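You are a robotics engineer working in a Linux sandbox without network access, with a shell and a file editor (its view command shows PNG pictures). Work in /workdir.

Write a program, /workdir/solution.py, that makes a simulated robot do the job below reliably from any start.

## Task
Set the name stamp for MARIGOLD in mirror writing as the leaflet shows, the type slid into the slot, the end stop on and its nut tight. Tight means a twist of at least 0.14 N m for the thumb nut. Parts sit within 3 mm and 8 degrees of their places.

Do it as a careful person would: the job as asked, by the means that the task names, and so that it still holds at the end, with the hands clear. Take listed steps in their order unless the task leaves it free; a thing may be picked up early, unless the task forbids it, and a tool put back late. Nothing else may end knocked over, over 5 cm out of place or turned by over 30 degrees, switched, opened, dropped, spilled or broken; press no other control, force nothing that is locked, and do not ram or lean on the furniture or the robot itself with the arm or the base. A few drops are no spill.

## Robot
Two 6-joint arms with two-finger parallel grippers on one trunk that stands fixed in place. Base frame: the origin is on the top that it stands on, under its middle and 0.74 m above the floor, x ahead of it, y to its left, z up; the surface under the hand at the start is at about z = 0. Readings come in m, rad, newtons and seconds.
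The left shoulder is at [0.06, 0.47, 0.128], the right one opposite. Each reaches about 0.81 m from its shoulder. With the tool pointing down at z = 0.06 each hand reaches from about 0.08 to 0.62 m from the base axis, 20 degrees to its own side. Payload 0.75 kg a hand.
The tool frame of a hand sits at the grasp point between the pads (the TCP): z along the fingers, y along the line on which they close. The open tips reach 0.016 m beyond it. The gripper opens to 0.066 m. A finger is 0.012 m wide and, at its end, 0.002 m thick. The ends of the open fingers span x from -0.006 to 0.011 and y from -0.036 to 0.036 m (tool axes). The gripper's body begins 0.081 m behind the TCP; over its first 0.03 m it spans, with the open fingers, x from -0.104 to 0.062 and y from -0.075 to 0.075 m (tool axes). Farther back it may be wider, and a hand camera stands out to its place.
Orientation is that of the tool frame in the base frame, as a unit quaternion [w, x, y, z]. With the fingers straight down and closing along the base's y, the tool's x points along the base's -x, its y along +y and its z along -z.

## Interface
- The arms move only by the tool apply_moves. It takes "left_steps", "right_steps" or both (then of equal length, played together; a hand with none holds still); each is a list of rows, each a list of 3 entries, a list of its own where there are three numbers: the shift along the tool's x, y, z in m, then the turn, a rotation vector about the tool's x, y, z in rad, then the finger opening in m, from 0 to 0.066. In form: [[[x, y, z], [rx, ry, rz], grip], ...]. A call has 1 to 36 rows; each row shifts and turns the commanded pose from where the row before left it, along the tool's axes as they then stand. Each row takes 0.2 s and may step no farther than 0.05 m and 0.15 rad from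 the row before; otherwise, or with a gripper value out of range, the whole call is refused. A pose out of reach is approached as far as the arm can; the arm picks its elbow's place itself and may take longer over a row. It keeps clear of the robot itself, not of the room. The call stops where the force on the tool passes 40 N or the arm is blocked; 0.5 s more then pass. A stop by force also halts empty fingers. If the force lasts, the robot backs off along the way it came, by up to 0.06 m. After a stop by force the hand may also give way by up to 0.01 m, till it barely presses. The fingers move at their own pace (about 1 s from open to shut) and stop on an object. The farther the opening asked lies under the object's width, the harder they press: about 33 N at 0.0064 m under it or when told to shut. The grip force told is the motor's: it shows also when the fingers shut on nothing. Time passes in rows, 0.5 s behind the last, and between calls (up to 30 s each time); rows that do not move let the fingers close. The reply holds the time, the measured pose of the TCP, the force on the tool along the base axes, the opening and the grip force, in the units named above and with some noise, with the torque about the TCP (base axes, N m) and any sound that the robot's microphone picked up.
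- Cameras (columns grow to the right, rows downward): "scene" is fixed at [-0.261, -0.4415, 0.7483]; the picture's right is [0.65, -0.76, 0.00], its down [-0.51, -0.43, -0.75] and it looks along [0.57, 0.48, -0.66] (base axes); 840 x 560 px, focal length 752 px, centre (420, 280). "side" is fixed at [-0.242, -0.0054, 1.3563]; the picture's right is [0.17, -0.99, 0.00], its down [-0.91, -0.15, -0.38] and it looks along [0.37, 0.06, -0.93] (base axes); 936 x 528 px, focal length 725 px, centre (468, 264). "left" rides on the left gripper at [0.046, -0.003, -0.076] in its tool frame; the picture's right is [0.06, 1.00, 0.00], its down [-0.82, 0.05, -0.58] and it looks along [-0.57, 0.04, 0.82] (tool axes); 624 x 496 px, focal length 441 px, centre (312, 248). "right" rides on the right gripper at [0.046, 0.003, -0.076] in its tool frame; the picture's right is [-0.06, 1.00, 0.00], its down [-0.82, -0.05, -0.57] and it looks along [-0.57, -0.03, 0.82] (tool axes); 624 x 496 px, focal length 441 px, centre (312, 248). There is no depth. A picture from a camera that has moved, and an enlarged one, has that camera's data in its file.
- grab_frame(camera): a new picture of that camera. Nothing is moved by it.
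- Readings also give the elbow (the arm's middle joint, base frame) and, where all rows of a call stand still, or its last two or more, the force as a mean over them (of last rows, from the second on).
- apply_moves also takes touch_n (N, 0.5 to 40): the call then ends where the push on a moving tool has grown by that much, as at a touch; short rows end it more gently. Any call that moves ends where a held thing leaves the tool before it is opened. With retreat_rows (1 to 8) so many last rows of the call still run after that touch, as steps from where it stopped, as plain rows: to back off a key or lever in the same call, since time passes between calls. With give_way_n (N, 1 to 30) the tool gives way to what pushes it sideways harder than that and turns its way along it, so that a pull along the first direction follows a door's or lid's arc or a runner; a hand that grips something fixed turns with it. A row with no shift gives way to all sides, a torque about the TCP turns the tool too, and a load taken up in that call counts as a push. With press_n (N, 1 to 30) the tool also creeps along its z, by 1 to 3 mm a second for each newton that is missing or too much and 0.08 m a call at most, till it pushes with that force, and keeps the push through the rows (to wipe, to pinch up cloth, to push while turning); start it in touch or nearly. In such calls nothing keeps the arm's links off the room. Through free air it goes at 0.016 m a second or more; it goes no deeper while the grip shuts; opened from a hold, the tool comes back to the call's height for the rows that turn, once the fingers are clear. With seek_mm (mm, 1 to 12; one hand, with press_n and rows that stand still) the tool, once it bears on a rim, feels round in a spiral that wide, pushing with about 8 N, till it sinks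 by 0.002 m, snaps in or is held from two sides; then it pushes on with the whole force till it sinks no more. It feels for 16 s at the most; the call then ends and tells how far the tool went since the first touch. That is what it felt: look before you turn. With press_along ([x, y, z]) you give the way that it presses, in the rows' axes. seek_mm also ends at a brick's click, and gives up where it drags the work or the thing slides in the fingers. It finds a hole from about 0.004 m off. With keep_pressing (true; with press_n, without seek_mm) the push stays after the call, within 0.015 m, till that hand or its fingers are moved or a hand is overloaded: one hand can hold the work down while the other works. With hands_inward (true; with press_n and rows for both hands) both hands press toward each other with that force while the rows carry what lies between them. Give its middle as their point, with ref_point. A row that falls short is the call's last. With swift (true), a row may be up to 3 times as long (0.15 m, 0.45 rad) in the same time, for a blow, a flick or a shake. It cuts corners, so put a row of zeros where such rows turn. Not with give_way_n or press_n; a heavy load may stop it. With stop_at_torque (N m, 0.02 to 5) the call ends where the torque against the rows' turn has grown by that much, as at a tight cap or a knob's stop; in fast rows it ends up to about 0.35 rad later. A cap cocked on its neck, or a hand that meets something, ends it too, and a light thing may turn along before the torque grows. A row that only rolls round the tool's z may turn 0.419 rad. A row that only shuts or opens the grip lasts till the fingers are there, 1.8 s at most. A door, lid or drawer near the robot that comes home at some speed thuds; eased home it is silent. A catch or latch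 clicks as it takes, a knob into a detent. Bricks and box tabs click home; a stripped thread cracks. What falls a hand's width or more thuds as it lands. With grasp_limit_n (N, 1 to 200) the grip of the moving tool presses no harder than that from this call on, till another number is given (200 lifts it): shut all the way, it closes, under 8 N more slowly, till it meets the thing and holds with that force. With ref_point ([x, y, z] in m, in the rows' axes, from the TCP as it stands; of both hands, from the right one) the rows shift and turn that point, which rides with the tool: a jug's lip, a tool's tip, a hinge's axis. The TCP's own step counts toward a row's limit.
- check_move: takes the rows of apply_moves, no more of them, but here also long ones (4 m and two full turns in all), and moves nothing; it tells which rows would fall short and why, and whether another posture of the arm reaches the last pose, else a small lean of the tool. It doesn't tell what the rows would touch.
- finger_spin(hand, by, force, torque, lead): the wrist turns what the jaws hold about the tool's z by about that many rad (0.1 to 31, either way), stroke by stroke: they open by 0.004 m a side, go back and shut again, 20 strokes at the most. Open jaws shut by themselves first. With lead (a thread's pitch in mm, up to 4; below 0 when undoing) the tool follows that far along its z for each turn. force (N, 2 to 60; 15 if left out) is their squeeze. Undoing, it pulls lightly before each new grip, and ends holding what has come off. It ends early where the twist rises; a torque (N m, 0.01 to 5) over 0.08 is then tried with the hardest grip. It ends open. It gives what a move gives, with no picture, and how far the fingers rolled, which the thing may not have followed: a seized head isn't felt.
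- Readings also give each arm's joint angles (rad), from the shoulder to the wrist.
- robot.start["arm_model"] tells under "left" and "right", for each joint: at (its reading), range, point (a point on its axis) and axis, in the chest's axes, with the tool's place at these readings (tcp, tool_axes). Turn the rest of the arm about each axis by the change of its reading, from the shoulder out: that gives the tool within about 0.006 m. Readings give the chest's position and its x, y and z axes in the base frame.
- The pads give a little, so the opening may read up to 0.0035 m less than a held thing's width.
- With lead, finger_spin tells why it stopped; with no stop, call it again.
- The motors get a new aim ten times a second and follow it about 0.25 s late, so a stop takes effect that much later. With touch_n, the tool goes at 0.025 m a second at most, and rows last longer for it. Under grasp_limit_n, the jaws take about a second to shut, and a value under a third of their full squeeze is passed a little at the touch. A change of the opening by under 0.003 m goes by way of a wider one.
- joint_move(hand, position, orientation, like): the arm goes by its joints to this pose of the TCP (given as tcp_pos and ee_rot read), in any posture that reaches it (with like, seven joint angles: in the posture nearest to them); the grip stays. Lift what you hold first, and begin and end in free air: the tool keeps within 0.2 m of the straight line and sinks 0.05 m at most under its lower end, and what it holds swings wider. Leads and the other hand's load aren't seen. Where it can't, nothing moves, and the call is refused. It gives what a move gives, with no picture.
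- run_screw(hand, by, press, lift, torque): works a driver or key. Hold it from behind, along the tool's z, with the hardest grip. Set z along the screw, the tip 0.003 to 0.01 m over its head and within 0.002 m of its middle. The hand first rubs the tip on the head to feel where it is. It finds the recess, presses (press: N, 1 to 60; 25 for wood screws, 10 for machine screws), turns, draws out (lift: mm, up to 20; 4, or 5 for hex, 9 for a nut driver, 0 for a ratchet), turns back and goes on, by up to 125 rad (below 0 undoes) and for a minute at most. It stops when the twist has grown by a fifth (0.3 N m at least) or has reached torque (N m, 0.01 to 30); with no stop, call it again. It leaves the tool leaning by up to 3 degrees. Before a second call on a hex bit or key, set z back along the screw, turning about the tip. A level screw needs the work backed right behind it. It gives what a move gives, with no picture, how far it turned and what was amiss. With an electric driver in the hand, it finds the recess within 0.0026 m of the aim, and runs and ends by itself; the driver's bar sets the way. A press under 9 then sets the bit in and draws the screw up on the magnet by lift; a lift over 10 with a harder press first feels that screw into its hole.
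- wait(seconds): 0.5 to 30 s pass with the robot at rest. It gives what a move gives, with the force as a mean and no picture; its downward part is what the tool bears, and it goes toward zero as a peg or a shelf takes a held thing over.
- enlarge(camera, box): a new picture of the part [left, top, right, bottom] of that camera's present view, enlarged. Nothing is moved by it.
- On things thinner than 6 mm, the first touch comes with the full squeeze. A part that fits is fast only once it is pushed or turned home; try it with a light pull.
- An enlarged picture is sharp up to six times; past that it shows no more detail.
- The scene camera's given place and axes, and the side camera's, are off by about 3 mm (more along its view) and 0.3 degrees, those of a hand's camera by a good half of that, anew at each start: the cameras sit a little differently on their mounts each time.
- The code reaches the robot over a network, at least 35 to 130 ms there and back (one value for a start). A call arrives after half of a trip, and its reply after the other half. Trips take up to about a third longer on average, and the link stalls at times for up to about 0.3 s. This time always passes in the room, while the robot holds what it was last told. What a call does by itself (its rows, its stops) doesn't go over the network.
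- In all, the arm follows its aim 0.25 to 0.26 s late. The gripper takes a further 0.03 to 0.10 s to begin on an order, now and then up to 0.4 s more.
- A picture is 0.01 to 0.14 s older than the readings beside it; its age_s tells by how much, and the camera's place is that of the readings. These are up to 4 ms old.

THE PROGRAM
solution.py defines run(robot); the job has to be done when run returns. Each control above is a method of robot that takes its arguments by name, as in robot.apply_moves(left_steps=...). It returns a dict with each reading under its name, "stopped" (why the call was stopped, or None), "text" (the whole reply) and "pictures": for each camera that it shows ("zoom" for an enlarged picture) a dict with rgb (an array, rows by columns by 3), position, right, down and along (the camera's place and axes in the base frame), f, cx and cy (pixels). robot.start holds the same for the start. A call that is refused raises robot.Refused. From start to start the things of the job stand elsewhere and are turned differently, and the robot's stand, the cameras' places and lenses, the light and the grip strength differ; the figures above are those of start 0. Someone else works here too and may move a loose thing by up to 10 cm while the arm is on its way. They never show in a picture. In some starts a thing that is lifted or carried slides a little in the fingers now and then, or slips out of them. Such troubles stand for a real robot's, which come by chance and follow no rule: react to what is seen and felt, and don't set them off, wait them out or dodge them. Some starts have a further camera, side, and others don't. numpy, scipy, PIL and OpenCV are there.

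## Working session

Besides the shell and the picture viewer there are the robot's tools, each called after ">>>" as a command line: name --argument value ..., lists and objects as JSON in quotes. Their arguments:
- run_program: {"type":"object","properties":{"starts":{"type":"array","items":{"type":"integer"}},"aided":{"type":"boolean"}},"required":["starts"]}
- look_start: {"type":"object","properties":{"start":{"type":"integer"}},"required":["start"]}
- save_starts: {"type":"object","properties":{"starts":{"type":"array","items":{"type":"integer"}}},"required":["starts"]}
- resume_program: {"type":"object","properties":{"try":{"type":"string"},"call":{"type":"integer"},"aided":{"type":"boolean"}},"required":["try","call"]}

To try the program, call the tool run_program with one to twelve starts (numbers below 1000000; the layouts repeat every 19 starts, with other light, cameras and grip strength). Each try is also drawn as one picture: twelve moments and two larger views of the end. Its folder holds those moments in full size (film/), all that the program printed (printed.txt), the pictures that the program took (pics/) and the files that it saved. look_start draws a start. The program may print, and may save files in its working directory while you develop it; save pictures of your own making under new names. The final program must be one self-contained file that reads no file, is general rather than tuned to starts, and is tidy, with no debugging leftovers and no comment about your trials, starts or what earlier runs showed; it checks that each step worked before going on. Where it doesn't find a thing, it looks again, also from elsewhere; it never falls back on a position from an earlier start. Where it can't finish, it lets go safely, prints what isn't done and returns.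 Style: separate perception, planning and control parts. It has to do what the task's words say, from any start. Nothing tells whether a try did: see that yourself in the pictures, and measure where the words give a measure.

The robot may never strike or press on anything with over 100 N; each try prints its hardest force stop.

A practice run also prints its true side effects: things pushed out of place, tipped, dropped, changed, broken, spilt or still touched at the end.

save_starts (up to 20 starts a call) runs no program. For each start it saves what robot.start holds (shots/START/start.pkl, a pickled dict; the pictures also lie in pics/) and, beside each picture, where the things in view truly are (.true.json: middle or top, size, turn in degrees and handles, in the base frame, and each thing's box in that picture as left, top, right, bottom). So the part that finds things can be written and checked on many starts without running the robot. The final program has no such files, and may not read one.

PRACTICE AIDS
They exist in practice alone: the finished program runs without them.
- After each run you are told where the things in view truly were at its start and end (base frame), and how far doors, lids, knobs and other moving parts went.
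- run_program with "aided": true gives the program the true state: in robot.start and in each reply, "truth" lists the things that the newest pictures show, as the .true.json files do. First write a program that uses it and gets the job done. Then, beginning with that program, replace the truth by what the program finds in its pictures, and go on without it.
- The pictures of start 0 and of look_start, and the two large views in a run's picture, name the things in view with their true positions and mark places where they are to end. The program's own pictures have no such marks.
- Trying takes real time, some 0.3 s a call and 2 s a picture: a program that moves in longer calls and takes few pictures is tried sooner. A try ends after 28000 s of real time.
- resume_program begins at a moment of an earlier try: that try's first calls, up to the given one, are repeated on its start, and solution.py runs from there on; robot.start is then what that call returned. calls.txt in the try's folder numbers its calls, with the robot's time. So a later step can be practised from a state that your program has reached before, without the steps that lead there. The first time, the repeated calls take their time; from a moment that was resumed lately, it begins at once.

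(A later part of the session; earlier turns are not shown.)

```bash
cd /workdir && ls && wc -l src/* && cat build.sh && cat src/a_parts.py
```

```text
__pycache__
build.sh
dev
log.txt
pics
runs
shots
solution.py
src
start0
tmp
   242 src/a_parts.py
   571 src/b_perception.py
   150 src/c_model.py
   233 src/d_planning.py
   237 src/e_control.py
   502 src/f_job.py
     1 src/x0.py
    52 src/x1.py
     8 src/x2.py
    18 src/x3.py
    25 src/x4.py
    32 src/x5.py
    11 src/x6.py
   131 src/z_debug.py
  2213 total
#!/bin/bash
cd /workdir; cat src/[a-f]_*.py "$@" > solution.py; python3 -m py_compile solution.py
"""Set the name stamp for MARIGOLD: slide the type into the holder, put on the end stop, tighten the nut.

The file has five parts: geometry and the shapes of the things, perception, the arm model,
planning, and control with the job itself. Lengths are in millimetres and angles in radians;
a pose is a 4 x 4 matrix in the base frame.
"""
from collections import namedtuple
from contextlib import suppress
from copy import copy
from functools import cached_property, partial
from itertools import product

import cv2
import numpy as np
from scipy import ndimage
from scipy.spatial.transform import Rotation

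# ======================================================================================
# Geometry and shapes
# ======================================================================================

DEG = np.pi / 180


def pose(position=(0, 0, 0), turn=(0, 0, 0)):
    matrix = np.eye(4)
    matrix[:3, :3] = cv2.Rodrigues(np.array(turn, float))[0]
    matrix[:3, 3] = position
    return matrix


def about_x(angle):
    return pose(turn=(angle, 0, 0))


def about_y(angle):
    return pose(turn=(0, angle, 0))


def about_z(angle):
    return pose(turn=(0, 0, angle))


def upright(x, y, yaw, z=0.0):
    return pose((x, y, z), (0, 0, yaw))


def inverse(matrix):
    result = np.eye(4)
    result[:3, :3] = matrix[:3, :3].T
    result[:3, 3] = -matrix[:3, 3] @ matrix[:3, :3]
    return result


def transform(matrix, points):
    return np.asarray(points, float) @ matrix[:3, :3].T + matrix[:3, 3]


def difference(a, b):
    """The shift and the rotation vector, in base axes, that take pose b to pose a."""
    return np.r_[a[:3, 3] - b[:3, 3], Rotation.from_matrix(a[:3, :3] @ b[:3, :3].T).as_rotvec()]


def displaced(matrix, step):
    """The pose shifted by step[:3] and turned about its own origin by step[3:], in base axes."""
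    result = pose(matrix[:3, 3] + step[:3], step[3:])
    result[:3, :3] = result[:3, :3] @ matrix[:3, :3]
    return result


def raised(matrix, height):
    return pose((0, 0, height)) @ matrix


def heading(matrix):
    return np.arctan2(matrix[1, 0], matrix[0, 0])


def wrapped(angle, period=2 * np.pi):
    return (angle + period / 2) % period - period / 2


def distance(a, b):
    return np.linalg.norm(np.subtract(a, b), axis=-1)


def chain(points):
    return list(zip(points, points[1:]))


def loop(points):
    return chain(list(points) + [points[0]])


def rectangle(x0, x1, y0, y1, z):
    return loop([(x0, y0, z), (x1, y0, z), (x1, y1, z), (x0, y1, z)])


def ring(radius_x, radius_y, count=20):
    return [(radius_x * np.cos(a), radius_y * np.sin(a)) for a in np.arange(count) * 2 * np.pi / count]


def circle(x, z, radius, count=20):
    return loop([(x + a, b, z) for a, b in ring(radius, radius, count)])


class Shape:
    """A rigid thing: the boxes that it fills, the edges that a camera sees, and the turns in which it can lie."""

    def __init__(self, name, boxes, edges, spacing=1.0, symmetry=2 * np.pi, fallen=()):
        self.name, self.spacing, self.symmetry, self.rests = name, spacing, symmetry, [np.eye(4), *fallen]
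        self.boxes = np.array([(np.minimum(a, b), np.maximum(a, b)) for a, b in boxes], float)
        self.low, self.high = self.boxes[:, 0].min(0), self.boxes[:, 1].max(0)
        self.middle, self.size = (self.low + self.high) / 2, self.high - self.low
        self.corners = np.array([corner for box in self.boxes for corner in product(*box.T)])
        points, tangents = [], []
        for start, end in np.array(edges, float):
            length = distance(start, end)
            count = max(1, int(length / spacing))
            points.append(start + np.outer((np.arange(count) + 0.5) / count, end - start))
            tangents.append(np.tile((end - start) / length, (count, 1)))
        self.points, self.tangents = np.vstack(points), np.vstack(tangents)

    def grounded(self, turn):
        """Its pose when, turned so, it touches the table with its middle over the origin."""
        place = turn @ pose(-self.middle)
        return raised(place, -transform(place, self.corners)[:, 2].min())

    def hides(self, points, eye, margin=-0.3):
        """Which points lie behind the shape as seen from the eye (all in its own frame)."""
        rays = eye - points
        rays[np.abs(rays) < 1e-9] = 1e-9
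        a = (self.boxes[:, None, 0] - margin - points) / rays
        b = (self.boxes[:, None, 1] + margin - points) / rays
        near, far = np.minimum(a, b).max(2), np.maximum(a, b).min(2)
        return ((near < far) & (far > 0) & (near < 1)).any(0)

    def gap(self, points):
        """Signed distance of points (in its own frame) from the shape."""
        out = np.maximum(self.boxes[:, None, 0] - points, points - self.boxes[:, None, 1])
        return (np.linalg.norm(np.maximum(out, 0), axis=2) + np.minimum(out.max(2), 0)).min(0)


# A piece of type stands on its origin; x runs along the slot and y toward the top of its letter.
FOOT, FOOT_TOP, BODY, LETTER_FACE, LETTER_TOP, BLANK_TOP = 13.0, 5.2, 8.83, 24.1, 26.0, 21.0
# The mat hides so much of what stands on it.
MAT = 1.0
# Width of each piece and the outline of its mirrored letter.
LETTERS = {
    "A": (18.0, [[(-1, 7.3), (-7.1, -7.3), (-4.3, -7.3), (-2.5, -3.3), (2.5, -3.3), (4.3, -7.3), (7.1, -7.3), (1, 7.3)],
                 [(0, 2.7), (1.3, -0.7), (-1.3, -0.7)]]),
    "D": (17.0, [[(6.6, 7.3), (0.8, 7.3), (-1.8, 7), (-4, 5.8), (-5.6, 4), (-6.6, 1), (-6.6, -1), (-5.6, -4), (-4, -5.8),
                  (-1.8, -7), (0.8, -7.3), (6.6, -7.3)],
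                 [(3.7, 4.6), (0.7, 4.6), (-1.9, 3.8), (-3.6, 1.3), (-3.6, -1.3), (-1.9, -3.8), (0.7, -4.6), (3.7, -4.6)]]),
    "E": (15.2, [[(-5.2, 7.3), (-5.2, 4.6), (2, 4.6), (2, 1.3), (-5, 1.3), (-5, -1.3), (2, -1.3), (2, -4.6), (-5.6, -4.6),
                  (-5.6, -7.3), (5.7, -7.3), (5.7, 7.3)]]),
    "G": (17.3, [[(-6.3, 6), (-6.3, 3.1), (-2.9, 4.4), (0.6, 4.3), (3, 2.6), (3.9, -0.2), (3.5, -2.1), (1.9, -3.9),
                  (-1.4, -4.7), (-3.7, -4.3), (-3.7, -2.4), (-1.2, -2.4), (-1.2, 0.3), (-6.7, 0.3), (-6.7, -6.1), (-2.6, -7.3),
                  (1.3, -7.1), (3.6, -6.1), (5.5, -4.4), (6.8, -1.4), (6.8, 1), (5.6, 4), (3.8, 5.8), (1.5, 6.9), (-2, 7.2)]]),
    "I": (11.0, [[(-1.5, 7.3), (-1.5, -7.3), (1.5, -7.3), (1.5, 7.3)]]),
    "L": (14.3, [[(5.3, 7.3), (2, 7.3), (2, -4.6), (-5.3, -4.6), (-5.3, -7.3), (5.3, -7.3)]]),
    "M": (21.0, [[(8.6, 7.3), (5.4, 7.3), (0, 2), (-5.4, 7.3), (-8.6, 7.3), (-8.6, -7.3), (-5, -7.3), (-5, 2.3), (0, -2.4),
                  (5, 2.3), (5, -7.3), (8.6, -7.3)]]),
    "N": (18.6, [[(7.4, 7.3), (4.9, 7.3), (-4.4, -2.4), (-4.4, 7.3), (-7.4, 7.3), (-7.4, -7.3), (-4.9, -7.3), (4.4, 2.4),
                  (4.4, -7.3), (7.4, -7.3)]]),
    "O": (19.1, [ring(7.7, 7.4), ring(4.7, 4.6)]),
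    "R": (15.8, [[(6.1, 7.3), (0.5, 7.2), (-2, 5.7), (-2.8, 4.4), (-2.9, 2.1), (-1.1, -0.5), (-6, -7.3), (-2.6, -7.3),
                  (0.2, -3.2), (2.4, -1.4), (3.2, -1.4), (3.2, -7.3), (6.1, -7.3)],
                 [(0.7, 4.5), (3.2, 4.6), (3.2, 1.2), (1.2, 1.3), (0, 2.2), (0, 3.4)]]),
}

# The holder lies on its origin; x runs along the slot toward the open end.
SLOT_END, LIPS_START, SLOT_FLOOR, WALL_TOP, LIPS_TOP, STUD, STUD_TOP = -110.3, 46.4, 20.0, 25.2, 28.6, 103.1, 32.0
# The end stop lies on its origin; x runs from its block to its hole.
STOP_END, STOP_SIDE, STOP_HOLE, STOP_PLATE, STOP_BLOCK, STOP_TOP = 33.8, 12.9, 19.95, 3.6, -18.9, 17.7
NUT_RADIUS, NUT_TOP = 9.85, 12.6


def type_shape(name, width, top, outlines=(), symmetry=2 * np.pi):
    w = width / 2 - 0.15
    edges = rectangle(-w, w, -BODY, BODY, top) + rectangle(-w, w, -FOOT, FOOT, 0)
    for side in (1, -1):
        edges += rectangle(-w, w, side * BODY, side * FOOT, FOOT_TOP)
        for x in (w, -w):
            edges += [((x, side * BODY, FOOT_TOP), (x, side * BODY, top)), ((x, side * FOOT, 0), (x, side * FOOT, FOOT_TOP))]
    for outline in outlines:
        edges += loop([(1.03 * x, 1.03 * y, LETTER_TOP) for x, y in outline])
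    boxes = [((-w, -FOOT, 0), (w, FOOT, FOOT_TOP)), ((-w, -BODY, 0), (w, BODY, top))]
    flank = np.pi / 2 + np.arctan2(FOOT - BODY, top - FOOT_TOP)
    fallen = about_y(np.pi / 2), about_y(-np.pi / 2), about_x(flank), about_x(-flank), about_x(np.pi)
    shape = Shape(name, boxes, edges, symmetry=symmetry, fallen=fallen)
    shape.width = width
    return shape


def stop_shape():
    edges = rectangle(-STOP_END, STOP_BLOCK, -STOP_SIDE, STOP_SIDE, STOP_TOP) + circle(STOP_HOLE, STOP_PLATE, 3.5, 16)
    edges += [((x, -y, z), (x, y, z)) for x, y, z in ((-STOP_END, STOP_SIDE, 0), (STOP_BLOCK, STOP_SIDE, STOP_PLATE),
                                                    (STOP_END, 10, 0), (STOP_END, 10, STOP_PLATE))]
    for y in (STOP_SIDE, -STOP_SIDE):
        edges += chain([(STOP_END - 3, y, 0), (-STOP_END, y, 0), (-STOP_END, y, STOP_TOP)])
        edges += chain([(STOP_END - 3, y, STOP_PLATE), (STOP_BLOCK, y, STOP_PLATE), (STOP_BLOCK, y, STOP_TOP)])
    boxes = [((-STOP_END, -STOP_SIDE, 0), (x, STOP_SIDE, z)) for x, z in ((STOP_END, STOP_PLATE), (STOP_BLOCK, STOP_TOP))]
    back = np.pi - np.arctan2(STOP_TOP - STOP_PLATE, STOP_END - STOP_BLOCK)
    return Shape("end stop", boxes, edges, 1.5, fallen=(about_x(np.pi / 2), about_x(-np.pi / 2), about_y(-np.pi / 2), about_y(back)))


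def nut_shape():
    boxes = [((-x, -y, 0), (x, y, NUT_TOP)) for x, y in ((9.4, 2.6), (8.4, 4.9), (6.9, 6.9), (4.9, 8.4), (2.6, 9.4))]
    edges = circle(0, NUT_TOP, NUT_RADIUS, 48) + circle(0, 0, NUT_RADIUS - 0.3, 40)
    return Shape("thumb nut", boxes, edges, symmetry=DEG, fallen=(about_y(np.pi / 2), about_y(np.pi)))


def holder_shape():
    length, width, wood, steel_x, steel_y, trough, lip = 134.9, 39.9, 17.7, 118.0, 22.0, 13.5, 9.5
    edges = rectangle(-length, length, -width, width, wood) + rectangle(-length, length, -width, width, 0)
    edges += circle(STUD, STUD_TOP - 0.3, 2.05, 12)
    edges += [((x, -y, z), (x, y, z)) for x, y, z in ((steel_x, trough, SLOT_FLOOR), (-steel_x, steel_y, LIPS_TOP),
                                                    (SLOT_END, steel_y, LIPS_TOP), (SLOT_END, lip, SLOT_FLOOR))]
    boxes = [((-length, -width, 0), (length, width, wood)), ((-steel_x, -steel_y, 0), (steel_x, steel_y, SLOT_FLOOR)),
             ((-steel_x, -steel_y, 0), (SLOT_END, steel_y, LIPS_TOP)), ((-156.5, -11.5, 0), (156.5, 11.5, 3.3)),
             ((STUD - 2.2, -2.2, 0), (STUD + 2.2, 2.2, STUD_TOP - 0.3))]
    for s in (1, -1):
        edges += rectangle(LIPS_START, steel_x, s * steel_y, s * (trough + 1.5), WALL_TOP)
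        edges += [((LIPS_START, s * trough, z), (steel_x, s * trough, z)) for z in (WALL_TOP - 1.5, SLOT_FLOOR)]
        edges += chain([(x, s * y, LIPS_TOP) for x, y in ((-steel_x, steel_y), (LIPS_START, steel_y), (LIPS_START, lip + 3.4),
                                                        (LIPS_START - 4.9, lip), (SLOT_END, lip))])
        edges += chain([(s * length, 11.5, 3.3), (s * 156.5, 11.5, 3.3), (s * 156.5, -11.5, 3.3), (s * length, -11.5, 3.3)])
        edges += [((s * length, y, wood), (s * 119, y, wood)) for y in (22.45, -22.45)]
        boxes += [((-steel_x, s * trough, 0), (steel_x, s * steel_y, WALL_TOP - 1.5)),
                  ((-steel_x, s * (trough + 1.5), 0), (steel_x, s * steel_y, WALL_TOP)),
                  ((-steel_x, s * lip, WALL_TOP), (LIPS_START - 4.9, s * steel_y, LIPS_TOP)),
                  ((-steel_x, s * (lip + 3.4), WALL_TOP), (LIPS_START, s * steel_y, LIPS_TOP))]
    return Shape("holder", boxes, edges, 2.0)


TYPE = {letter: type_shape("letter " + letter, width, LETTER_FACE, outlines, np.pi if letter in "INO" else 2 * np.pi)
        for letter, (width, outlines) in LETTERS.items()}
BLANK, STOP, NUT, HOLDER = type_shape("blank", 12.0, BLANK_TOP, symmetry=np.pi), stop_shape(), nut_shape(), holder_shape()
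# From the closed end on, as the leaflet shows it: the name runs backward between two blanks.
ROW = [BLANK] + [TYPE[letter] for letter in reversed("MARIGOLD")] + [BLANK]
```

```bash
cd /workdir && cat src/b_perception.py
```

```text
# ======================================================================================
# Perception
# ======================================================================================

Fit = namedtuple("Fit", "shape pose score seen information")
DIRECTIONS = 12


def belief(shifts, degrees, frame=np.eye(4)):
    """How firmly a pose is expected, from its spread along and about the axes of a frame."""
    axes = np.kron(np.eye(2), frame[:3, :3])
    return axes @ np.diag(1 / np.square(np.r_[shifts, np.multiply(degrees, DEG)])) @ axes.T


ON_TABLE = belief((10, 10, 0.3), (0.1, 0.1, 15))


class Picture:
    """One picture, the pose of its camera (x right, y down, z along) and what blocks its view."""

    def __init__(self, data, camera=None):
        self.rgb, self.focal = np.asarray(data["rgb"]), data["f"]
        self.centre = np.array([data["cx"], data["cy"]]) - 0.5
        self.size = np.array(self.rgb.shape[1::-1])
        self.camera = self.stated_camera(data) if camera is None else camera
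        self.open = np.ones(self.rgb.shape[:2], np.uint8)
        self._edge_maps = {}

    @staticmethod
    def stated_camera(data):
        axes = Rotation.from_matrix(np.array([data["right"], data["down"], data["along"]]).T)
        return pose(1000 * np.array(data["position"]), axes.as_rotvec())

    @property
    def eye(self):
        return self.camera[:3, 3]

    def project(self, points):
        local = (points - self.eye) @ self.camera[:3, :3]
        return local[..., :2] / np.maximum(local[..., 2:], 1) * self.focal + self.centre

    def ray(self, pixels):
        flat = (np.asarray(pixels) - self.centre) / self.focal
        rays = np.concatenate([flat, np.ones_like(flat[..., :1])], -1) @ self.camera[:3, :3].T
        return rays / np.linalg.norm(rays, axis=-1, keepdims=True)

    def on_plane(self, pixel, height):
        ray = self.ray(pixel)
        return self.eye + ray * (height - self.eye[2]) / min(ray[2], -0.05)

    def resolution(self, points):
        """Pixels per millimetre at the points."""
        return self.focal / np.maximum((points - self.eye) @ self.camera[:3, 2], 1)

    def paint(self, mask, corners, value, margin=0):
        """Fill the outline of a convex body into a mask."""
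        pixels = np.clip(self.project(corners), -20000, 20000).round().astype(np.int32)
        hull = cv2.convexHull(pixels)
        cv2.fillConvexPoly(mask, hull, value)
        if margin:
            cv2.polylines(mask, [hull], True, value, 2 * margin)

    def erase(self, mask, shape, place, margin):
        for corners in transform(place, shape.corners).reshape(-1, 8, 3):
            self.paint(mask, corners, 0, margin)

    def without(self, things):
        """A copy in which the edges that known things account for are blocked out."""
        rest = copy(self)
        edges = np.zeros_like(self.open)
        for thing in things:
            _, pixels, normals = visible_edges(self, thing.shape, thing.pose)
            half = normals[:, ::-1] * (1, -1) * 0.5 * thing.shape.spacing * self.resolution(thing.middle)
            cv2.polylines(edges, list(np.clip(np.stack([pixels - half, pixels + half], 1), -999, 9999).round().astype(np.int32)), False, 1, 3)
        rest.open, rest._edge_maps = self.open * (1 - edges), {}
        return rest

    def shows(self, pixels, border=3):
        inside = ((pixels >= border) & (pixels < self.size - 1 - border)).all(-1)
        index = np.clip(pixels, 0, self.size - 1).astype(int)
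        return inside & (self.open[index[..., 1], index[..., 0]] > 0)

    def rectify(self, image, grid):
        pixels = self.project(grid).astype(np.float32)
        return cv2.remap(image, pixels[..., 0], pixels[..., 1], cv2.INTER_LINEAR)

    @cached_property
    def tone(self):
        return cv2.GaussianBlur(np.log(self.rgb.astype(np.float32) + 25), (0, 0), 0.6)

    @cached_property
    def colour(self):
        """Redness, blueness and lightness of each pixel on a log scale, relative to the green mat."""
        red, green, blue = cv2.split(np.log(cv2.GaussianBlur(self.rgb.astype(np.float32), (0, 0), 0.8) + 6))
        planes = np.dstack([red - green, blue - green, green])
        greenish = (planes[..., 0] + planes[..., 1] < -0.25) & (planes[..., 0] < 0.05) & (self.open > 0)
        return planes - (np.median(planes[greenish][::7], axis=0) if greenish.any() else np.float32([-0.3, -0.3, 4.9]))

    @cached_property
    def mat(self):
        red, blue, light = cv2.split(self.colour)
        return ((np.hypot(red, 0.8 * blue) < 0.15) & (light > -1.3)).astype(np.uint8)

    @cached_property
    def brass(self):
        red, blue, _ = cv2.split(self.colour)
        return ((red - blue > 0.4) & (blue < 0.05) & (red > 0.1)).astype(np.uint8)

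    def edge_maps(self, shrink):
        """For each of twelve directions, how much like an edge across it each pixel of the shrunk picture is."""
        if shrink not in self._edge_maps:
            small = cv2.resize(self.tone, None, fx=1 / shrink, fy=1 / shrink, interpolation=cv2.INTER_AREA)
            gx, gy = cv2.Sobel(small, cv2.CV_32F, 1, 0) / 8, cv2.Sobel(small, cv2.CV_32F, 0, 1) / 8
            xx, xy, yy = (gx * gx).sum(2), (gx * gy).sum(2), (gy * gy).sum(2)
            total = xx + yy + 1e-9
            strength = np.sqrt(total) / (np.sqrt(total) + 0.05)
            strength *= cv2.resize(self.open, small.shape[1::-1], interpolation=cv2.INTER_NEAREST)
            maps = []
            for angle in np.arange(DIRECTIONS) * np.pi / DIRECTIONS:
                c, s = float(np.cos(angle)), float(np.sin(angle))
                share = np.square(np.square((c * c * xx + 2 * c * s * xy + s * s * yy) / total))
                maps.append(cv2.GaussianBlur(share * strength, (0, 0), 0.8))
            self._edge_maps[shrink] = np.array(maps)
        return self._edge_maps[shrink]


def visible_edges(picture, shape, place, others=(), stride=1):
    """Edge points of a placed shape that nothing hides: in space, in the picture, and their normals there."""
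    local, tangents = shape.points[::stride], shape.tangents[::stride]
    free = ~shape.hides(local, transform(inverse(place), picture.eye))
    points = transform(place, local)
    if points[:, 2].min() < 3:
        points[:, 2] = np.maximum(points[:, 2], points[:, 2].min() + MAT)
    for other in others:
        back = inverse(other.pose)
        free &= ~other.shape.hides(transform(back, points), transform(back, picture.eye), other.margin)
    points = points[free]
    pixels = picture.project(points)
    along = picture.project(points + 0.1 * tangents[free] @ place[:3, :3].T) - pixels
    along /= np.linalg.norm(along, axis=1, keepdims=True) + 1e-12
    return points, pixels, along[:, ::-1] * (1, -1)


def search(picture, shape, guesses, reach, grain, others=(), keep=3):
    """Slide each guessed pose over the picture by up to reach (mm) and return those that lie best on its edges."""
    scale = picture.resolution(transform(guesses[0], shape.middle))
    shrink = int(np.clip(round(scale * grain), 1, 4))
    span = int(np.ceil(reach * scale / shrink))
    maps = picture.edge_maps(shrink)
    found = []
    for guess in guesses:
        points, pixels, normals = visible_edges(picture, shape, guess, others, 1 + len(shape.points) // 250)
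        cells = np.round((pixels + 0.5) / shrink - 0.5).astype(int)
        near = ((cells > -span) & (cells < np.array(maps.shape[:0:-1]) + span)).all(1)
        if near.sum() < 10:
            continue
        cells, normals = cells[near], normals[near]
        low, high = cells.min(0) - span, cells.max(0) + span + 1
        part = maps[:, max(low[1], 0):high[1], max(low[0], 0):high[0]]
        before = np.maximum(-low, 0)
        after = high - low - before - part.shape[:0:-1]
        part = np.pad(part, ((0, 0), (before[1], after[1]), (before[0], after[0])))
        windows = np.lib.stride_tricks.sliding_window_view(part, (2 * span + 1, 2 * span + 1), (1, 2))
        bins = np.round(np.arctan2(normals[:, 1], normals[:, 0]) / np.pi * DIRECTIONS).astype(int) % DIRECTIONS
        cells -= low + span
        votes = windows[bins, cells[:, 1], cells[:, 0]].sum(0) / len(points)
        row, column = np.unravel_index(votes.argmax(), votes.shape)
        middle = np.clip(pixels[near], 0, picture.size).mean(0)
        swing = np.cross(picture.ray(middle), picture.ray(middle + shrink * np.array([column - span, row - span])))
        found.append((votes.max(), pose(picture.eye, swing) @ pose(-picture.eye) @ guess, guess))
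    found.sort(key=lambda entry: -entry[0])
    return [(start, guess) for _, start, guess in found[:keep]]


def edge_offsets(picture, pixels, normals, blur):
    """How far along its normal each point is from an edge in the picture, and how sure that is."""
    steps = np.arange(-np.ceil(2.5 * blur) - 2, np.ceil(2.5 * blur) + 2.5)
    profile = 0
    for side in (-1.5, 0, 1.5):
        probes = (pixels + side * normals[:, ::-1] * (1, -1))[:, None] + steps[:, None] * normals[:, None]
        probes = probes.astype(np.float32)
        profile = profile + cv2.remap(picture.tone, probes[..., 0], probes[..., 1], cv2.INTER_LINEAR,
                                      borderMode=cv2.BORDER_REPLICATE)
    slope = np.linalg.norm(profile[:, 2:] - profile[:, :-2], axis=2) / 3
    left, middle, right = slope[:, :-2], slope[:, 1:-1], slope[:, 2:]
    peak = (middle > left) & (middle >= right)
    offsets = steps[2:-2] + np.where(peak, 0.5 * (left - right) / np.where(peak, left - 2 * middle + right, 1), 0)
    weights = peak * middle ** 2 / (middle ** 2 + 0.08 ** 2) * np.exp(-0.5 * (offsets / blur) ** 2)
    total = weights.sum(1)
    return (weights * offsets).sum(1) / (total + 1e-9), np.minimum(total, 1)


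def refine(picture, shape, start, expected, prior, others=(), blurs=(4, 3, 2.5, 2, 1.5, 1.5, 1.2, 1.2, 1.2)):
    """Pull a pose onto the picture's edges, while the prior holds it near the expected pose."""
    place = start
    for blur in blurs:
        points, pixels, normals = visible_edges(picture, shape, place, others)
        shown = picture.shows(pixels)
        if shown.sum() < 12:
            return Fit(shape, place, 0.0, 0.0, np.zeros((6, 6)))
        points, pixels, normals = points[shown], pixels[shown], normals[shown]
        offsets, weights = edge_offsets(picture, pixels, normals, blur)
        inward = -(normals * (pixels - picture.centre)).sum(1) / picture.focal
        pull = np.c_[normals, inward] @ picture.camera[:3, :3].T * picture.resolution(points)[:, None]
        jacobian = np.c_[pull, np.cross(points - place[:3, 3], pull)]
        weighted = jacobian.T * weights / 4
        information = weighted @ jacobian
        step = np.linalg.solve(information + prior, 1.4 * weighted @ offsets + prior @ difference(expected, place))
        place = displaced(place, step)
    return Fit(shape, place, weights.mean(), shown.mean(), information)


def locate(picture, shape, guesses, reach, prior, others=(), grain=0.7, keep=3):
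    """The best fit of a shape within reach of the guessed poses."""
    starts = [(guesses[0], guesses[0])] + search(picture, shape, guesses, reach, grain, others, keep)
    return best_fit(refine(picture, shape, start, guess, prior, others) for start, guess in starts)


def best_fit(fits):
    return max(fits, key=lambda fit: fit.score * fit.seen ** 0.3)


def find_held(picture, shape, tool, seat, lifted, others):
    """Fit a held thing. Before it is lifted its height is known; after that it stays, unless it has clearly sunk or swung."""
    before, level = tool @ seat, about_z(heading(tool @ about_z(np.pi / 2)) - np.pi / 2)

    def fitted(shift, spread):
        return refine(picture, shape, pose(level[:3, :3] @ shift) @ before, before, belief(spread, (1.5, 0.25, 1.5), level), others)

    if lifted:
        options = [(fitted((0, 0, 0), (0.2, 1, 0.2)), 0)] + [(fitted((0, 0, -z), (0.2, 1, 3)), 0.05) for z in (0, 2, 4, 6, 8)]
    else:
        options = [(fitted((x, 0, 0), (1.5, 1, 0.5)), 0) for x in (-2, 0, 2)]
    pivot = tool @ pose((3, 0, 10))
    for limit, step in ((12, 3), (120, 6)):
        guesses = [pivot @ about_y(pitch * DEG) @ inverse(pivot) @ before for pitch in sorted(range(-limit, limit + 1, step), key=abs)]
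        fit = locate(picture, shape, guesses, 7, belief((3, 1.5, 3), (1.5, 3, 1.5), tool), others, 0.4, keep=4)
        options.append((fit, 0.1 + min(0.18, 0.009 * distance(difference(fit.pose, before)[3:], 0) / DEG)))
    return max(options, key=lambda option: (option[0].score - option[1]) * min(1, 3 * option[0].seen) ** 0.3)[0]


def turned(place, angles):
    return [displaced(place, np.array([0, 0, 0, 0, 0, angle])) for angle in angles]


def plane_grid(low, high, step, height):
    x, y = np.meshgrid(np.arange(low[0], high[0], step), np.arange(low[1], high[1], step), indexing="ij")
    return np.dstack([x, y, np.full_like(x, height, float)])


class LetterReader:
    """Tells the letters and their turn by correlating the picture, seen from straight above, with their faces."""

    HALF, STEP = 13, 6 * DEG

    def __init__(self):
        self.entries, faces, masks = [], [], []
        side = 2 * self.HALF + 1
        for letter, (width, outlines) in LETTERS.items():
            for yaw in np.arange(0, TYPE[letter].symmetry - 1e-6, self.STEP):
                spin = about_z(yaw)[:2, :2]
                frame = [(x * (width / 2 - 0.7), y * (BODY - 0.3)) for x, y in ((1, 1), (1, -1), (-1, -1), (-1, 1))]
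                layers = []
                for polygons in (outlines, [frame]):
                    fine = np.zeros((4 * side, 4 * side), np.uint8)
                    cv2.fillPoly(fine, [np.int32(((np.array(p) @ spin.T)[:, ::-1] * 4 + 2 * side - 0.5) * 16 + 0.5)
                                        for p in polygons], 255, shift=4)
                    layers.append(cv2.resize(fine, (side, side), interpolation=cv2.INTER_AREA).astype(np.float32))
                mask = (layers[1] > 127).ravel()
                face = cv2.GaussianBlur(layers[0], (0, 0), 0.6).ravel()
                face = (face - face[mask].mean()) * mask
                self.entries.append((letter, yaw))
                faces.append(face / np.linalg.norm(face))
                masks.append(mask)
        self.faces, self.masks = np.float32(faces).T, np.float32(masks).T

    def read(self, picture, region):
        """Likely letters in a region of the picture, as (likeness, shape, pose), the best first."""
        rows, columns = np.nonzero(region)
        spots = np.array([picture.on_plane(pixel, LETTER_TOP)
                          for pixel in cv2.convexHull(np.c_[columns, rows].astype(np.int32))[:, 0]])
        low, high = spots.min(0)[:2] - self.HALF, spots.max(0)[:2] + self.HALF + 1
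        if (high - low).max() > 250:
            return []
        grid = plane_grid(low, high, 1.0, LETTER_TOP)
        light = picture.rgb[..., :2].mean(2, dtype=np.float32)
        light = cv2.GaussianBlur(light, (0, 0), max(0.3, 0.35 * picture.resolution(spots[0])))
< truncated lines 289-296 >
... spread = np.square(patches) @ self.masks - np.square(patches @ self.masks) / count
        likeness = patches @ self.faces / np.sqrt(np.maximum(spread, 0) + 60 * count)
        spots, best, values = grid[inner][inside], likeness.argmax(1), likeness.max(1)
        found = []
        while values.max() > 0.7:
            index = values.argmax()
            letter, yaw = self.entries[best[index]]
            found.append((values[index], TYPE[letter], upright(*spots[index, :2], yaw)))
            values[distance(spots, spots[index]) < 3] = 0
        return found


def blobs(mask, smallest):
    count, labels, stats, centres = cv2.connectedComponentsWithStats(mask)
    return [((labels == k).astype(np.uint8), centres[k]) for k in range(1, count) if stats[k, cv2.CC_STAT_AREA] >= smallest]


def disc(radius):
    return cv2.getStructuringElement(cv2.MORPH_ELLIPSE, (2 * max(1, int(radius)) + 1,) * 2)


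def overlap(fit, others):
    """How deep a fitted thing would stand inside others."""
    points = transform(fit.pose, fit.shape.points)
    return max(-other.gap(points).min() for other in others)


def find_things(picture, reader, known, on_floor):
    """Fits of the loose things that stand in a picture, and the places of blobs that fit no standing thing."""
    rest = (1 - picture.mat) * picture.open
    for thing in known:
        picture.erase(rest, thing.shape, thing.pose, 3)
    coarse = np.stack(np.meshgrid(np.arange(2, picture.size[0], 4), np.arange(2, picture.size[1], 4)), -1)
    rays = picture.ray(coarse)
    spots = picture.eye + rays * (LETTER_TOP - picture.eye[2]) / np.minimum(rays[..., 2:], -0.05)
    usable = on_floor(spots) & (picture.resolution(spots) * np.sqrt(np.maximum(-rays[..., 2], 0)) > 0.85)
    rest *= cv2.resize(usable.astype(np.uint8), tuple(picture.size), interpolation=cv2.INTER_NEAREST)
    fits = []
    for region, centre in blobs(cv2.morphologyEx(rest, cv2.MORPH_CLOSE, disc(2)), 120):
        if (region & picture.brass).sum() < 25:
            continue
        for likeness, shape, guess in reader.read(picture, region)[:12]:
            if all(distance(guess[:2, 3], fit.pose[:2, 3]) > 13 for fit in fits):
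                fit = refine(picture, shape, guess, guess, ON_TABLE, known, (2, 1.5, 1.5, 1.2, 1.2, 1.2))
                if fit.score > 0.7 and fit.score + likeness > 1.58 and fit.seen > 0.7:
                    fits.append(fit)
    for fit in fits:
        picture.erase(rest, fit.shape, fit.pose, 2 + int(picture.resolution(fit.pose[:3, 3])))
    strays = []
    for region, centre in blobs(cv2.morphologyEx(rest, cv2.MORPH_OPEN, disc(1)), 80):
        spot = picture.on_plane(centre, 10)
        area = region.sum() / picture.resolution(spot) ** 2
        red, blue, light = np.median(picture.colour[region > 0], axis=0)
        if not 70 < area < 4000:
            continue
        if blue - red > 0.3 and area > 500:
            shapes = [STOP]
        elif picture.brass[region > 0].mean() < 0.3 and area < 1300:
            shapes = [BLANK, NUT] if light < -0.5 else [BLANK]
        else:
            shapes = []
        tried = [locate(picture, shape, turned(upright(*spot[:2], 0), np.arange(0, shape.symmetry - 1e-6, 9 * DEG)),
                        12 if shape is STOP else 9, ON_TABLE, known) for shape in shapes]
        best = max(tried, key=lambda fit: fit.score, default=None)
        if best and best.score > 0.72 and best.seen > 0.75 and overlap(best, known) < 3:
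            fits.append(best)
        elif area > 200:
            strays.append(spot)
    return fits, strays


def rested(shape, place, eye, supports):
    """The pose moved along the line of sight to where the shape first meets the table or one of the supports."""
    middle, outline = transform(place, shape.middle), transform(place, shape.points[::3])
    sight = (middle - eye) / (eye[2] - middle[2])
    lowest = transform(place, shape.corners)[:, 2].min()
    for depth in np.arange(lowest - 50, lowest, 1.0):
        if min(thing.gap(outline + depth * sight).min() for thing in supports) < -1.5:
            return pose((depth - 2) * sight) @ place
    return pose(lowest * sight) @ place


def agreement(pictures, shape, place, supports, lean):
    """Fit a resting shape near a pose in several pictures: how well it does in them all, and the pose they agree on."""
    prior = belief((3, 3, 1), (lean, lean, 3))
    fits = [locate(picture, shape, [place], 5, prior, supports, 0.5, keep=1) for picture in pictures]
    fits = [fit for fit in fits if fit.seen > 0.5]
    if len(fits) < 2:
        return 0.0, place
    steps = np.array([difference(fit.pose, place) for fit in fits])
    place = displaced(place, steps.mean(0))
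    spread = steps.std(0)
    merit = np.mean([fit.score for fit in fits]) - 0.03 * max(0, np.linalg.norm(spread[:3]) - 2) - 0.01 * np.linalg.norm(spread[3:]) / DEG
    return merit, rested(shape, place, transform(place, shape.middle) + (0, 0, 300), supports)


def find_fallen(pictures, shape, spot, reach, known, supports, leaning):
    """Poses near a spot in which a shape lies flat, or else leans, in all the pictures; as (merit, pose), the best first."""
    if leaning:
        turns = [pose(turn=turn) for turn in Rotation.random(5000, random_state=1).as_rotvec()]
    else:
        turns = [about_z(yaw) @ rest for rest in shape.rests for yaw in np.arange(0, 360, 10) * DEG]
    guesses = [pose(spot) @ turn @ pose(-shape.middle) for turn in turns]
    lean, found = 5 if leaning else 0.4, []
    for picture in pictures:
        for start, guess in search(picture.without(known), shape, guesses, reach, 0.9, keep=10 if leaning else 6):
            place = rested(shape, displaced(guess, np.r_[difference(start, guess)[:3], 0, 0, 0]), picture.eye, supports)
            place = locate(picture, shape, [place], 3, belief((3, 3, 1), (2 * lean, 2 * lean, 8)), supports, keep=1).pose
            if all(distance(place[:3, 3], other[:3, 3]) > 3 or distance(difference(place, other)[3:], 0) > 8 * DEG for _, other in found):
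                found.append(agreement(pictures, shape, place, supports, lean))
    best = sorted(found, key=lambda entry: -entry[0])[:6]
    return sorted((agreement(pictures, shape, place, supports, lean) for _, place in best), key=lambda entry: -entry[0])


def find_holder(pictures):
    """Rough poses of the holder, the likeliest first: a wooden frame with mat all round it."""
    step, low, high = 4.0, (60, -420), (620, 420)
    grid = plane_grid(low, high, step, 14)
    wood, mat = 0, 0
    for picture in pictures:
        red, blue, _ = cv2.split(picture.colour)
        wood = wood + picture.rectify(np.float32((red > 0.45) & (np.abs(blue) < 0.45) & (picture.open > 0)), grid)
        mat = mat + picture.rectify(np.float32(picture.mat * picture.open), grid)
    offsets = plane_grid((-45 * step, -45 * step), (45.5 * step, 45.5 * step), step, 0)
    found = []
    for yaw in np.arange(-130, -49, 4) * DEG:
        x, y, _ = np.abs(transform(about_z(-yaw), offsets)).transpose(2, 0, 1)
        inside = (x < HOLDER.boxes[0, 1, 0]) & (y < HOLDER.high[1])
        frame = inside & ((x > 118) | (y > 22))
        around = (x < 160) & (y < 62) & ~inside
        score = (cv2.filter2D(wood, -1, np.float32(frame - 0.5 * around)) + cv2.filter2D(mat, -1, np.float32(0.3 * around - inside)))
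        score[(np.abs(grid[..., 1]) > 260) | (grid[..., 0] < 160) | (grid[..., 0] > 480)] = -np.inf
        index = np.unravel_index(score.argmax(), score.shape)
        found.append((score.max(), upright(*grid[index][:2], yaw)))
    return [place for _, place in sorted(found, key=lambda entry: -entry[0])]


class Thing:
    """A thing whose place is known."""

    def __init__(self, shape, place, margin=0.0):
        self.shape, self.pose, self.margin = shape, place, margin

    @property
    def middle(self):
        return transform(self.pose, self.shape.middle)

    @property
    def standing(self):
        """Whether it stands upright on the mat."""
        return self.pose[2, 2] > 0.97 and self.pose[2, 3] < 6

    def gap(self, points):
        return self.shape.gap(transform(inverse(self.pose), points))


class Scene:
    """What the pictures have told so far: the holder, the parts in it, the loose things and the free floor."""

    CELL, LOW, HIGH = 5.0, (-80, -480), (640, 540)
    NEAREST_LEAFLET, LEAFLET_LEAN = 380.0, 0.32
    STANDS = ((0, 0, 50), (60, 470, 105), (60, -470, 105))

    def __init__(self):
        self.reader = LetterReader()
        self.holder, self.set, self.loose, self.strays = None, [], [], []
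        self.floor = plane_grid(self.LOW, self.HIGH, self.CELL, 0)
        self.seen_free = np.zeros(self.floor.shape[:2], bool)
        self.seen_close = np.zeros(self.floor.shape[:2], bool)
        self.backdrop = np.full(self.floor.shape[1], self.NEAREST_LEAFLET)

    @property
    def fixed(self):
        return [self.holder] + self.set

    def move_holder(self, place):
        """Take a better estimate of the holder's pose; what is set in it goes along."""
        change = place @ inverse(self.holder.pose)
        for thing in self.fixed:
            thing.pose = change @ thing.pose

    def all_of(self, shape):
        return [thing for thing in self.loose if thing.shape is shape]

    def backdrop_at(self, y):
        return np.interp(y, self.floor[0, :, 1], self.backdrop)

    def on_floor(self, points, margin=0.0):
        """Whether loose parts may lie at these points."""
        x, y = points[..., 0], points[..., 1]
        free = (x > self.LOW[0] + margin) & (x < np.maximum(self.backdrop_at(y), 480) + 45 - margin) & (np.abs(y - 30) < 480)
        for stand_x, stand_y, radius in self.STANDS:
            free &= np.hypot(x - stand_x, y - stand_y) > radius + margin
        return free

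    def in_work_area(self, points):
        x, y = points[..., 0], points[..., 1]
        near = (x > 0) & (x < np.clip(self.backdrop_at(y), 450, 505)) & (np.abs(y - self.holder.pose[1, 3]) < 400)
        return near & self.on_floor(points, 10)

    def mark(self, spot, radius, seen):
        self.seen_close[distance(self.floor[..., :2], spot[:2]) < radius] = seen

    def least_seen(self, sign, least):
        """The middle of the widest patch on one side that no close picture has shown, unless it is under the least share."""
        unseen = self.in_work_area(self.floor) & ~self.seen_close
        share = ndimage.uniform_filter(unseen.astype(float), 25) * (unseen & (sign * self.floor[..., 1] >= 0))
        return self.floor.reshape(-1, 3)[share.argmax()] if share.max() > least else None

    def suspects(self, spot, radius):
        """Places, with how far round them, where something may lie that isn't known; the nearest to a spot first."""
        places = [(stray, 22) for stray in self.strays if self.in_work_area(stray)]
        places += [(transform(self.holder.pose, (along, 0, 30)), 48) for along in (-110, -55, 0, 55, 110)]
        places = [place for place in places if distance(place[0][:2], spot[:2]) < radius + place[1]]
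        return sorted(places, key=lambda place: distance(place[0][:2], spot[:2]) + 4 * place[1])

    def note_floor(self, picture):
        """Mark where a picture shows bare mat; the leaflets stand where the bare mat ends."""
        self.seen_free |= picture.rectify(picture.mat * picture.open * 255, self.floor) > 200
        free = ndimage.binary_opening(self.seen_free, np.ones((2, 2))) | (self.floor[..., 0] < self.NEAREST_LEAFLET)
        blocked = ndimage.binary_opening(np.pad(~free, ((0, 12), (0, 0)), constant_values=True), np.ones((11, 1)))
        self.backdrop = ndimage.median_filter(self.LOW[0] + self.CELL * blocked.argmax(0), 15)

    def note_things(self, picture):
        """Bring the loose things up to date with a picture."""
        fits, strays = find_things(picture, self.reader, self.fixed, self.on_floor)
        self.loose = [thing for thing in self.loose if not self.is_gone(picture, thing)]
        self.strays = [spot for spot in self.strays if not self.shows_bare(picture, spot)]
        for fit in sorted(fits, key=lambda entry: entry.score):
            found = Thing(fit.shape, fit.pose)
            if all(thing.standing or distance(thing.middle, found.middle) > 14 for thing in self.loose):
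                self.loose = [thing for thing in self.loose if distance(thing.middle, found.middle) > 14] + [found]
        for spot in strays:
            self.strays = [other for other in self.strays if distance(other, spot) > 20] + [spot]
        self.strays = [spot for spot in self.strays if all(thing.gap(spot[None])[0] > 12 for thing in self.loose)]
        self.seen_close |= self.well_shown(picture, self.floor + (0, 0, 13))

    def note_fallen(self, pictures, shape, spot, reach, leaning):
        """Look in pictures of one spot for a shape that may lie any way up; true where it is there."""
        letters = [thing for thing in self.loose if thing.shape in TYPE.values() and thing.shape is not shape]
        for merit, place in find_fallen(pictures, shape, spot, reach, self.fixed + letters, self.fixed, leaning):
            found = Thing(shape, place)
            rivals = [thing for thing in self.loose if max(overlap(found, [thing]), overlap(thing, [found])) > 2.5]
            if merit < 0.72 or overlap(found, self.fixed) > 3:
                continue
            if all(agreement(pictures, thing.shape, thing.pose, self.fixed, 0.4)[0] < merit + 0.02 for thing in rivals):
                self.loose = [thing for thing in self.loose if thing not in rivals] + [found]
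                return True
            if any(thing.shape is shape for thing in rivals):
                return True
        return False

    def is_gone(self, picture, thing):
        if self.shows_bare(picture, thing.middle):
            return True
        if not thing.standing or not self.well_shown(picture, thing.middle[None, None])[0, 0]:
            return False
        others = [other for other in self.fixed + self.loose if other is not thing]
        return locate(picture, thing.shape, [thing.pose], 6, ON_TABLE, others).score < 0.55

    @staticmethod
    def well_shown(picture, points):
        """Whether a part at each of the points would be wholly in the picture and large enough to tell."""
        room = cv2.distanceTransform(np.pad(picture.open, 1), cv2.DIST_L2, 3)[1:-1, 1:-1]
        scale = picture.resolution(points)
        steep = (picture.eye[2] - points[..., 2]) / distance(points, picture.eye)
        ahead = (points - picture.eye) @ picture.camera[:3, 2] > 30
        return ahead & (picture.rectify(room, points) > 22 * scale) & (scale * np.sqrt(np.maximum(steep, 0)) > 1.1) & (steep > 0.6)

    @staticmethod
    def shows_bare(picture, point):
        pixels = picture.project(point + np.array(list(product((-5, 0, 5), (-5, 0, 5), (0,)))))
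        if not picture.shows(pixels).all():
            return False
        return picture.mat[pixels[:, 1].astype(int), pixels[:, 0].astype(int)].all()
```

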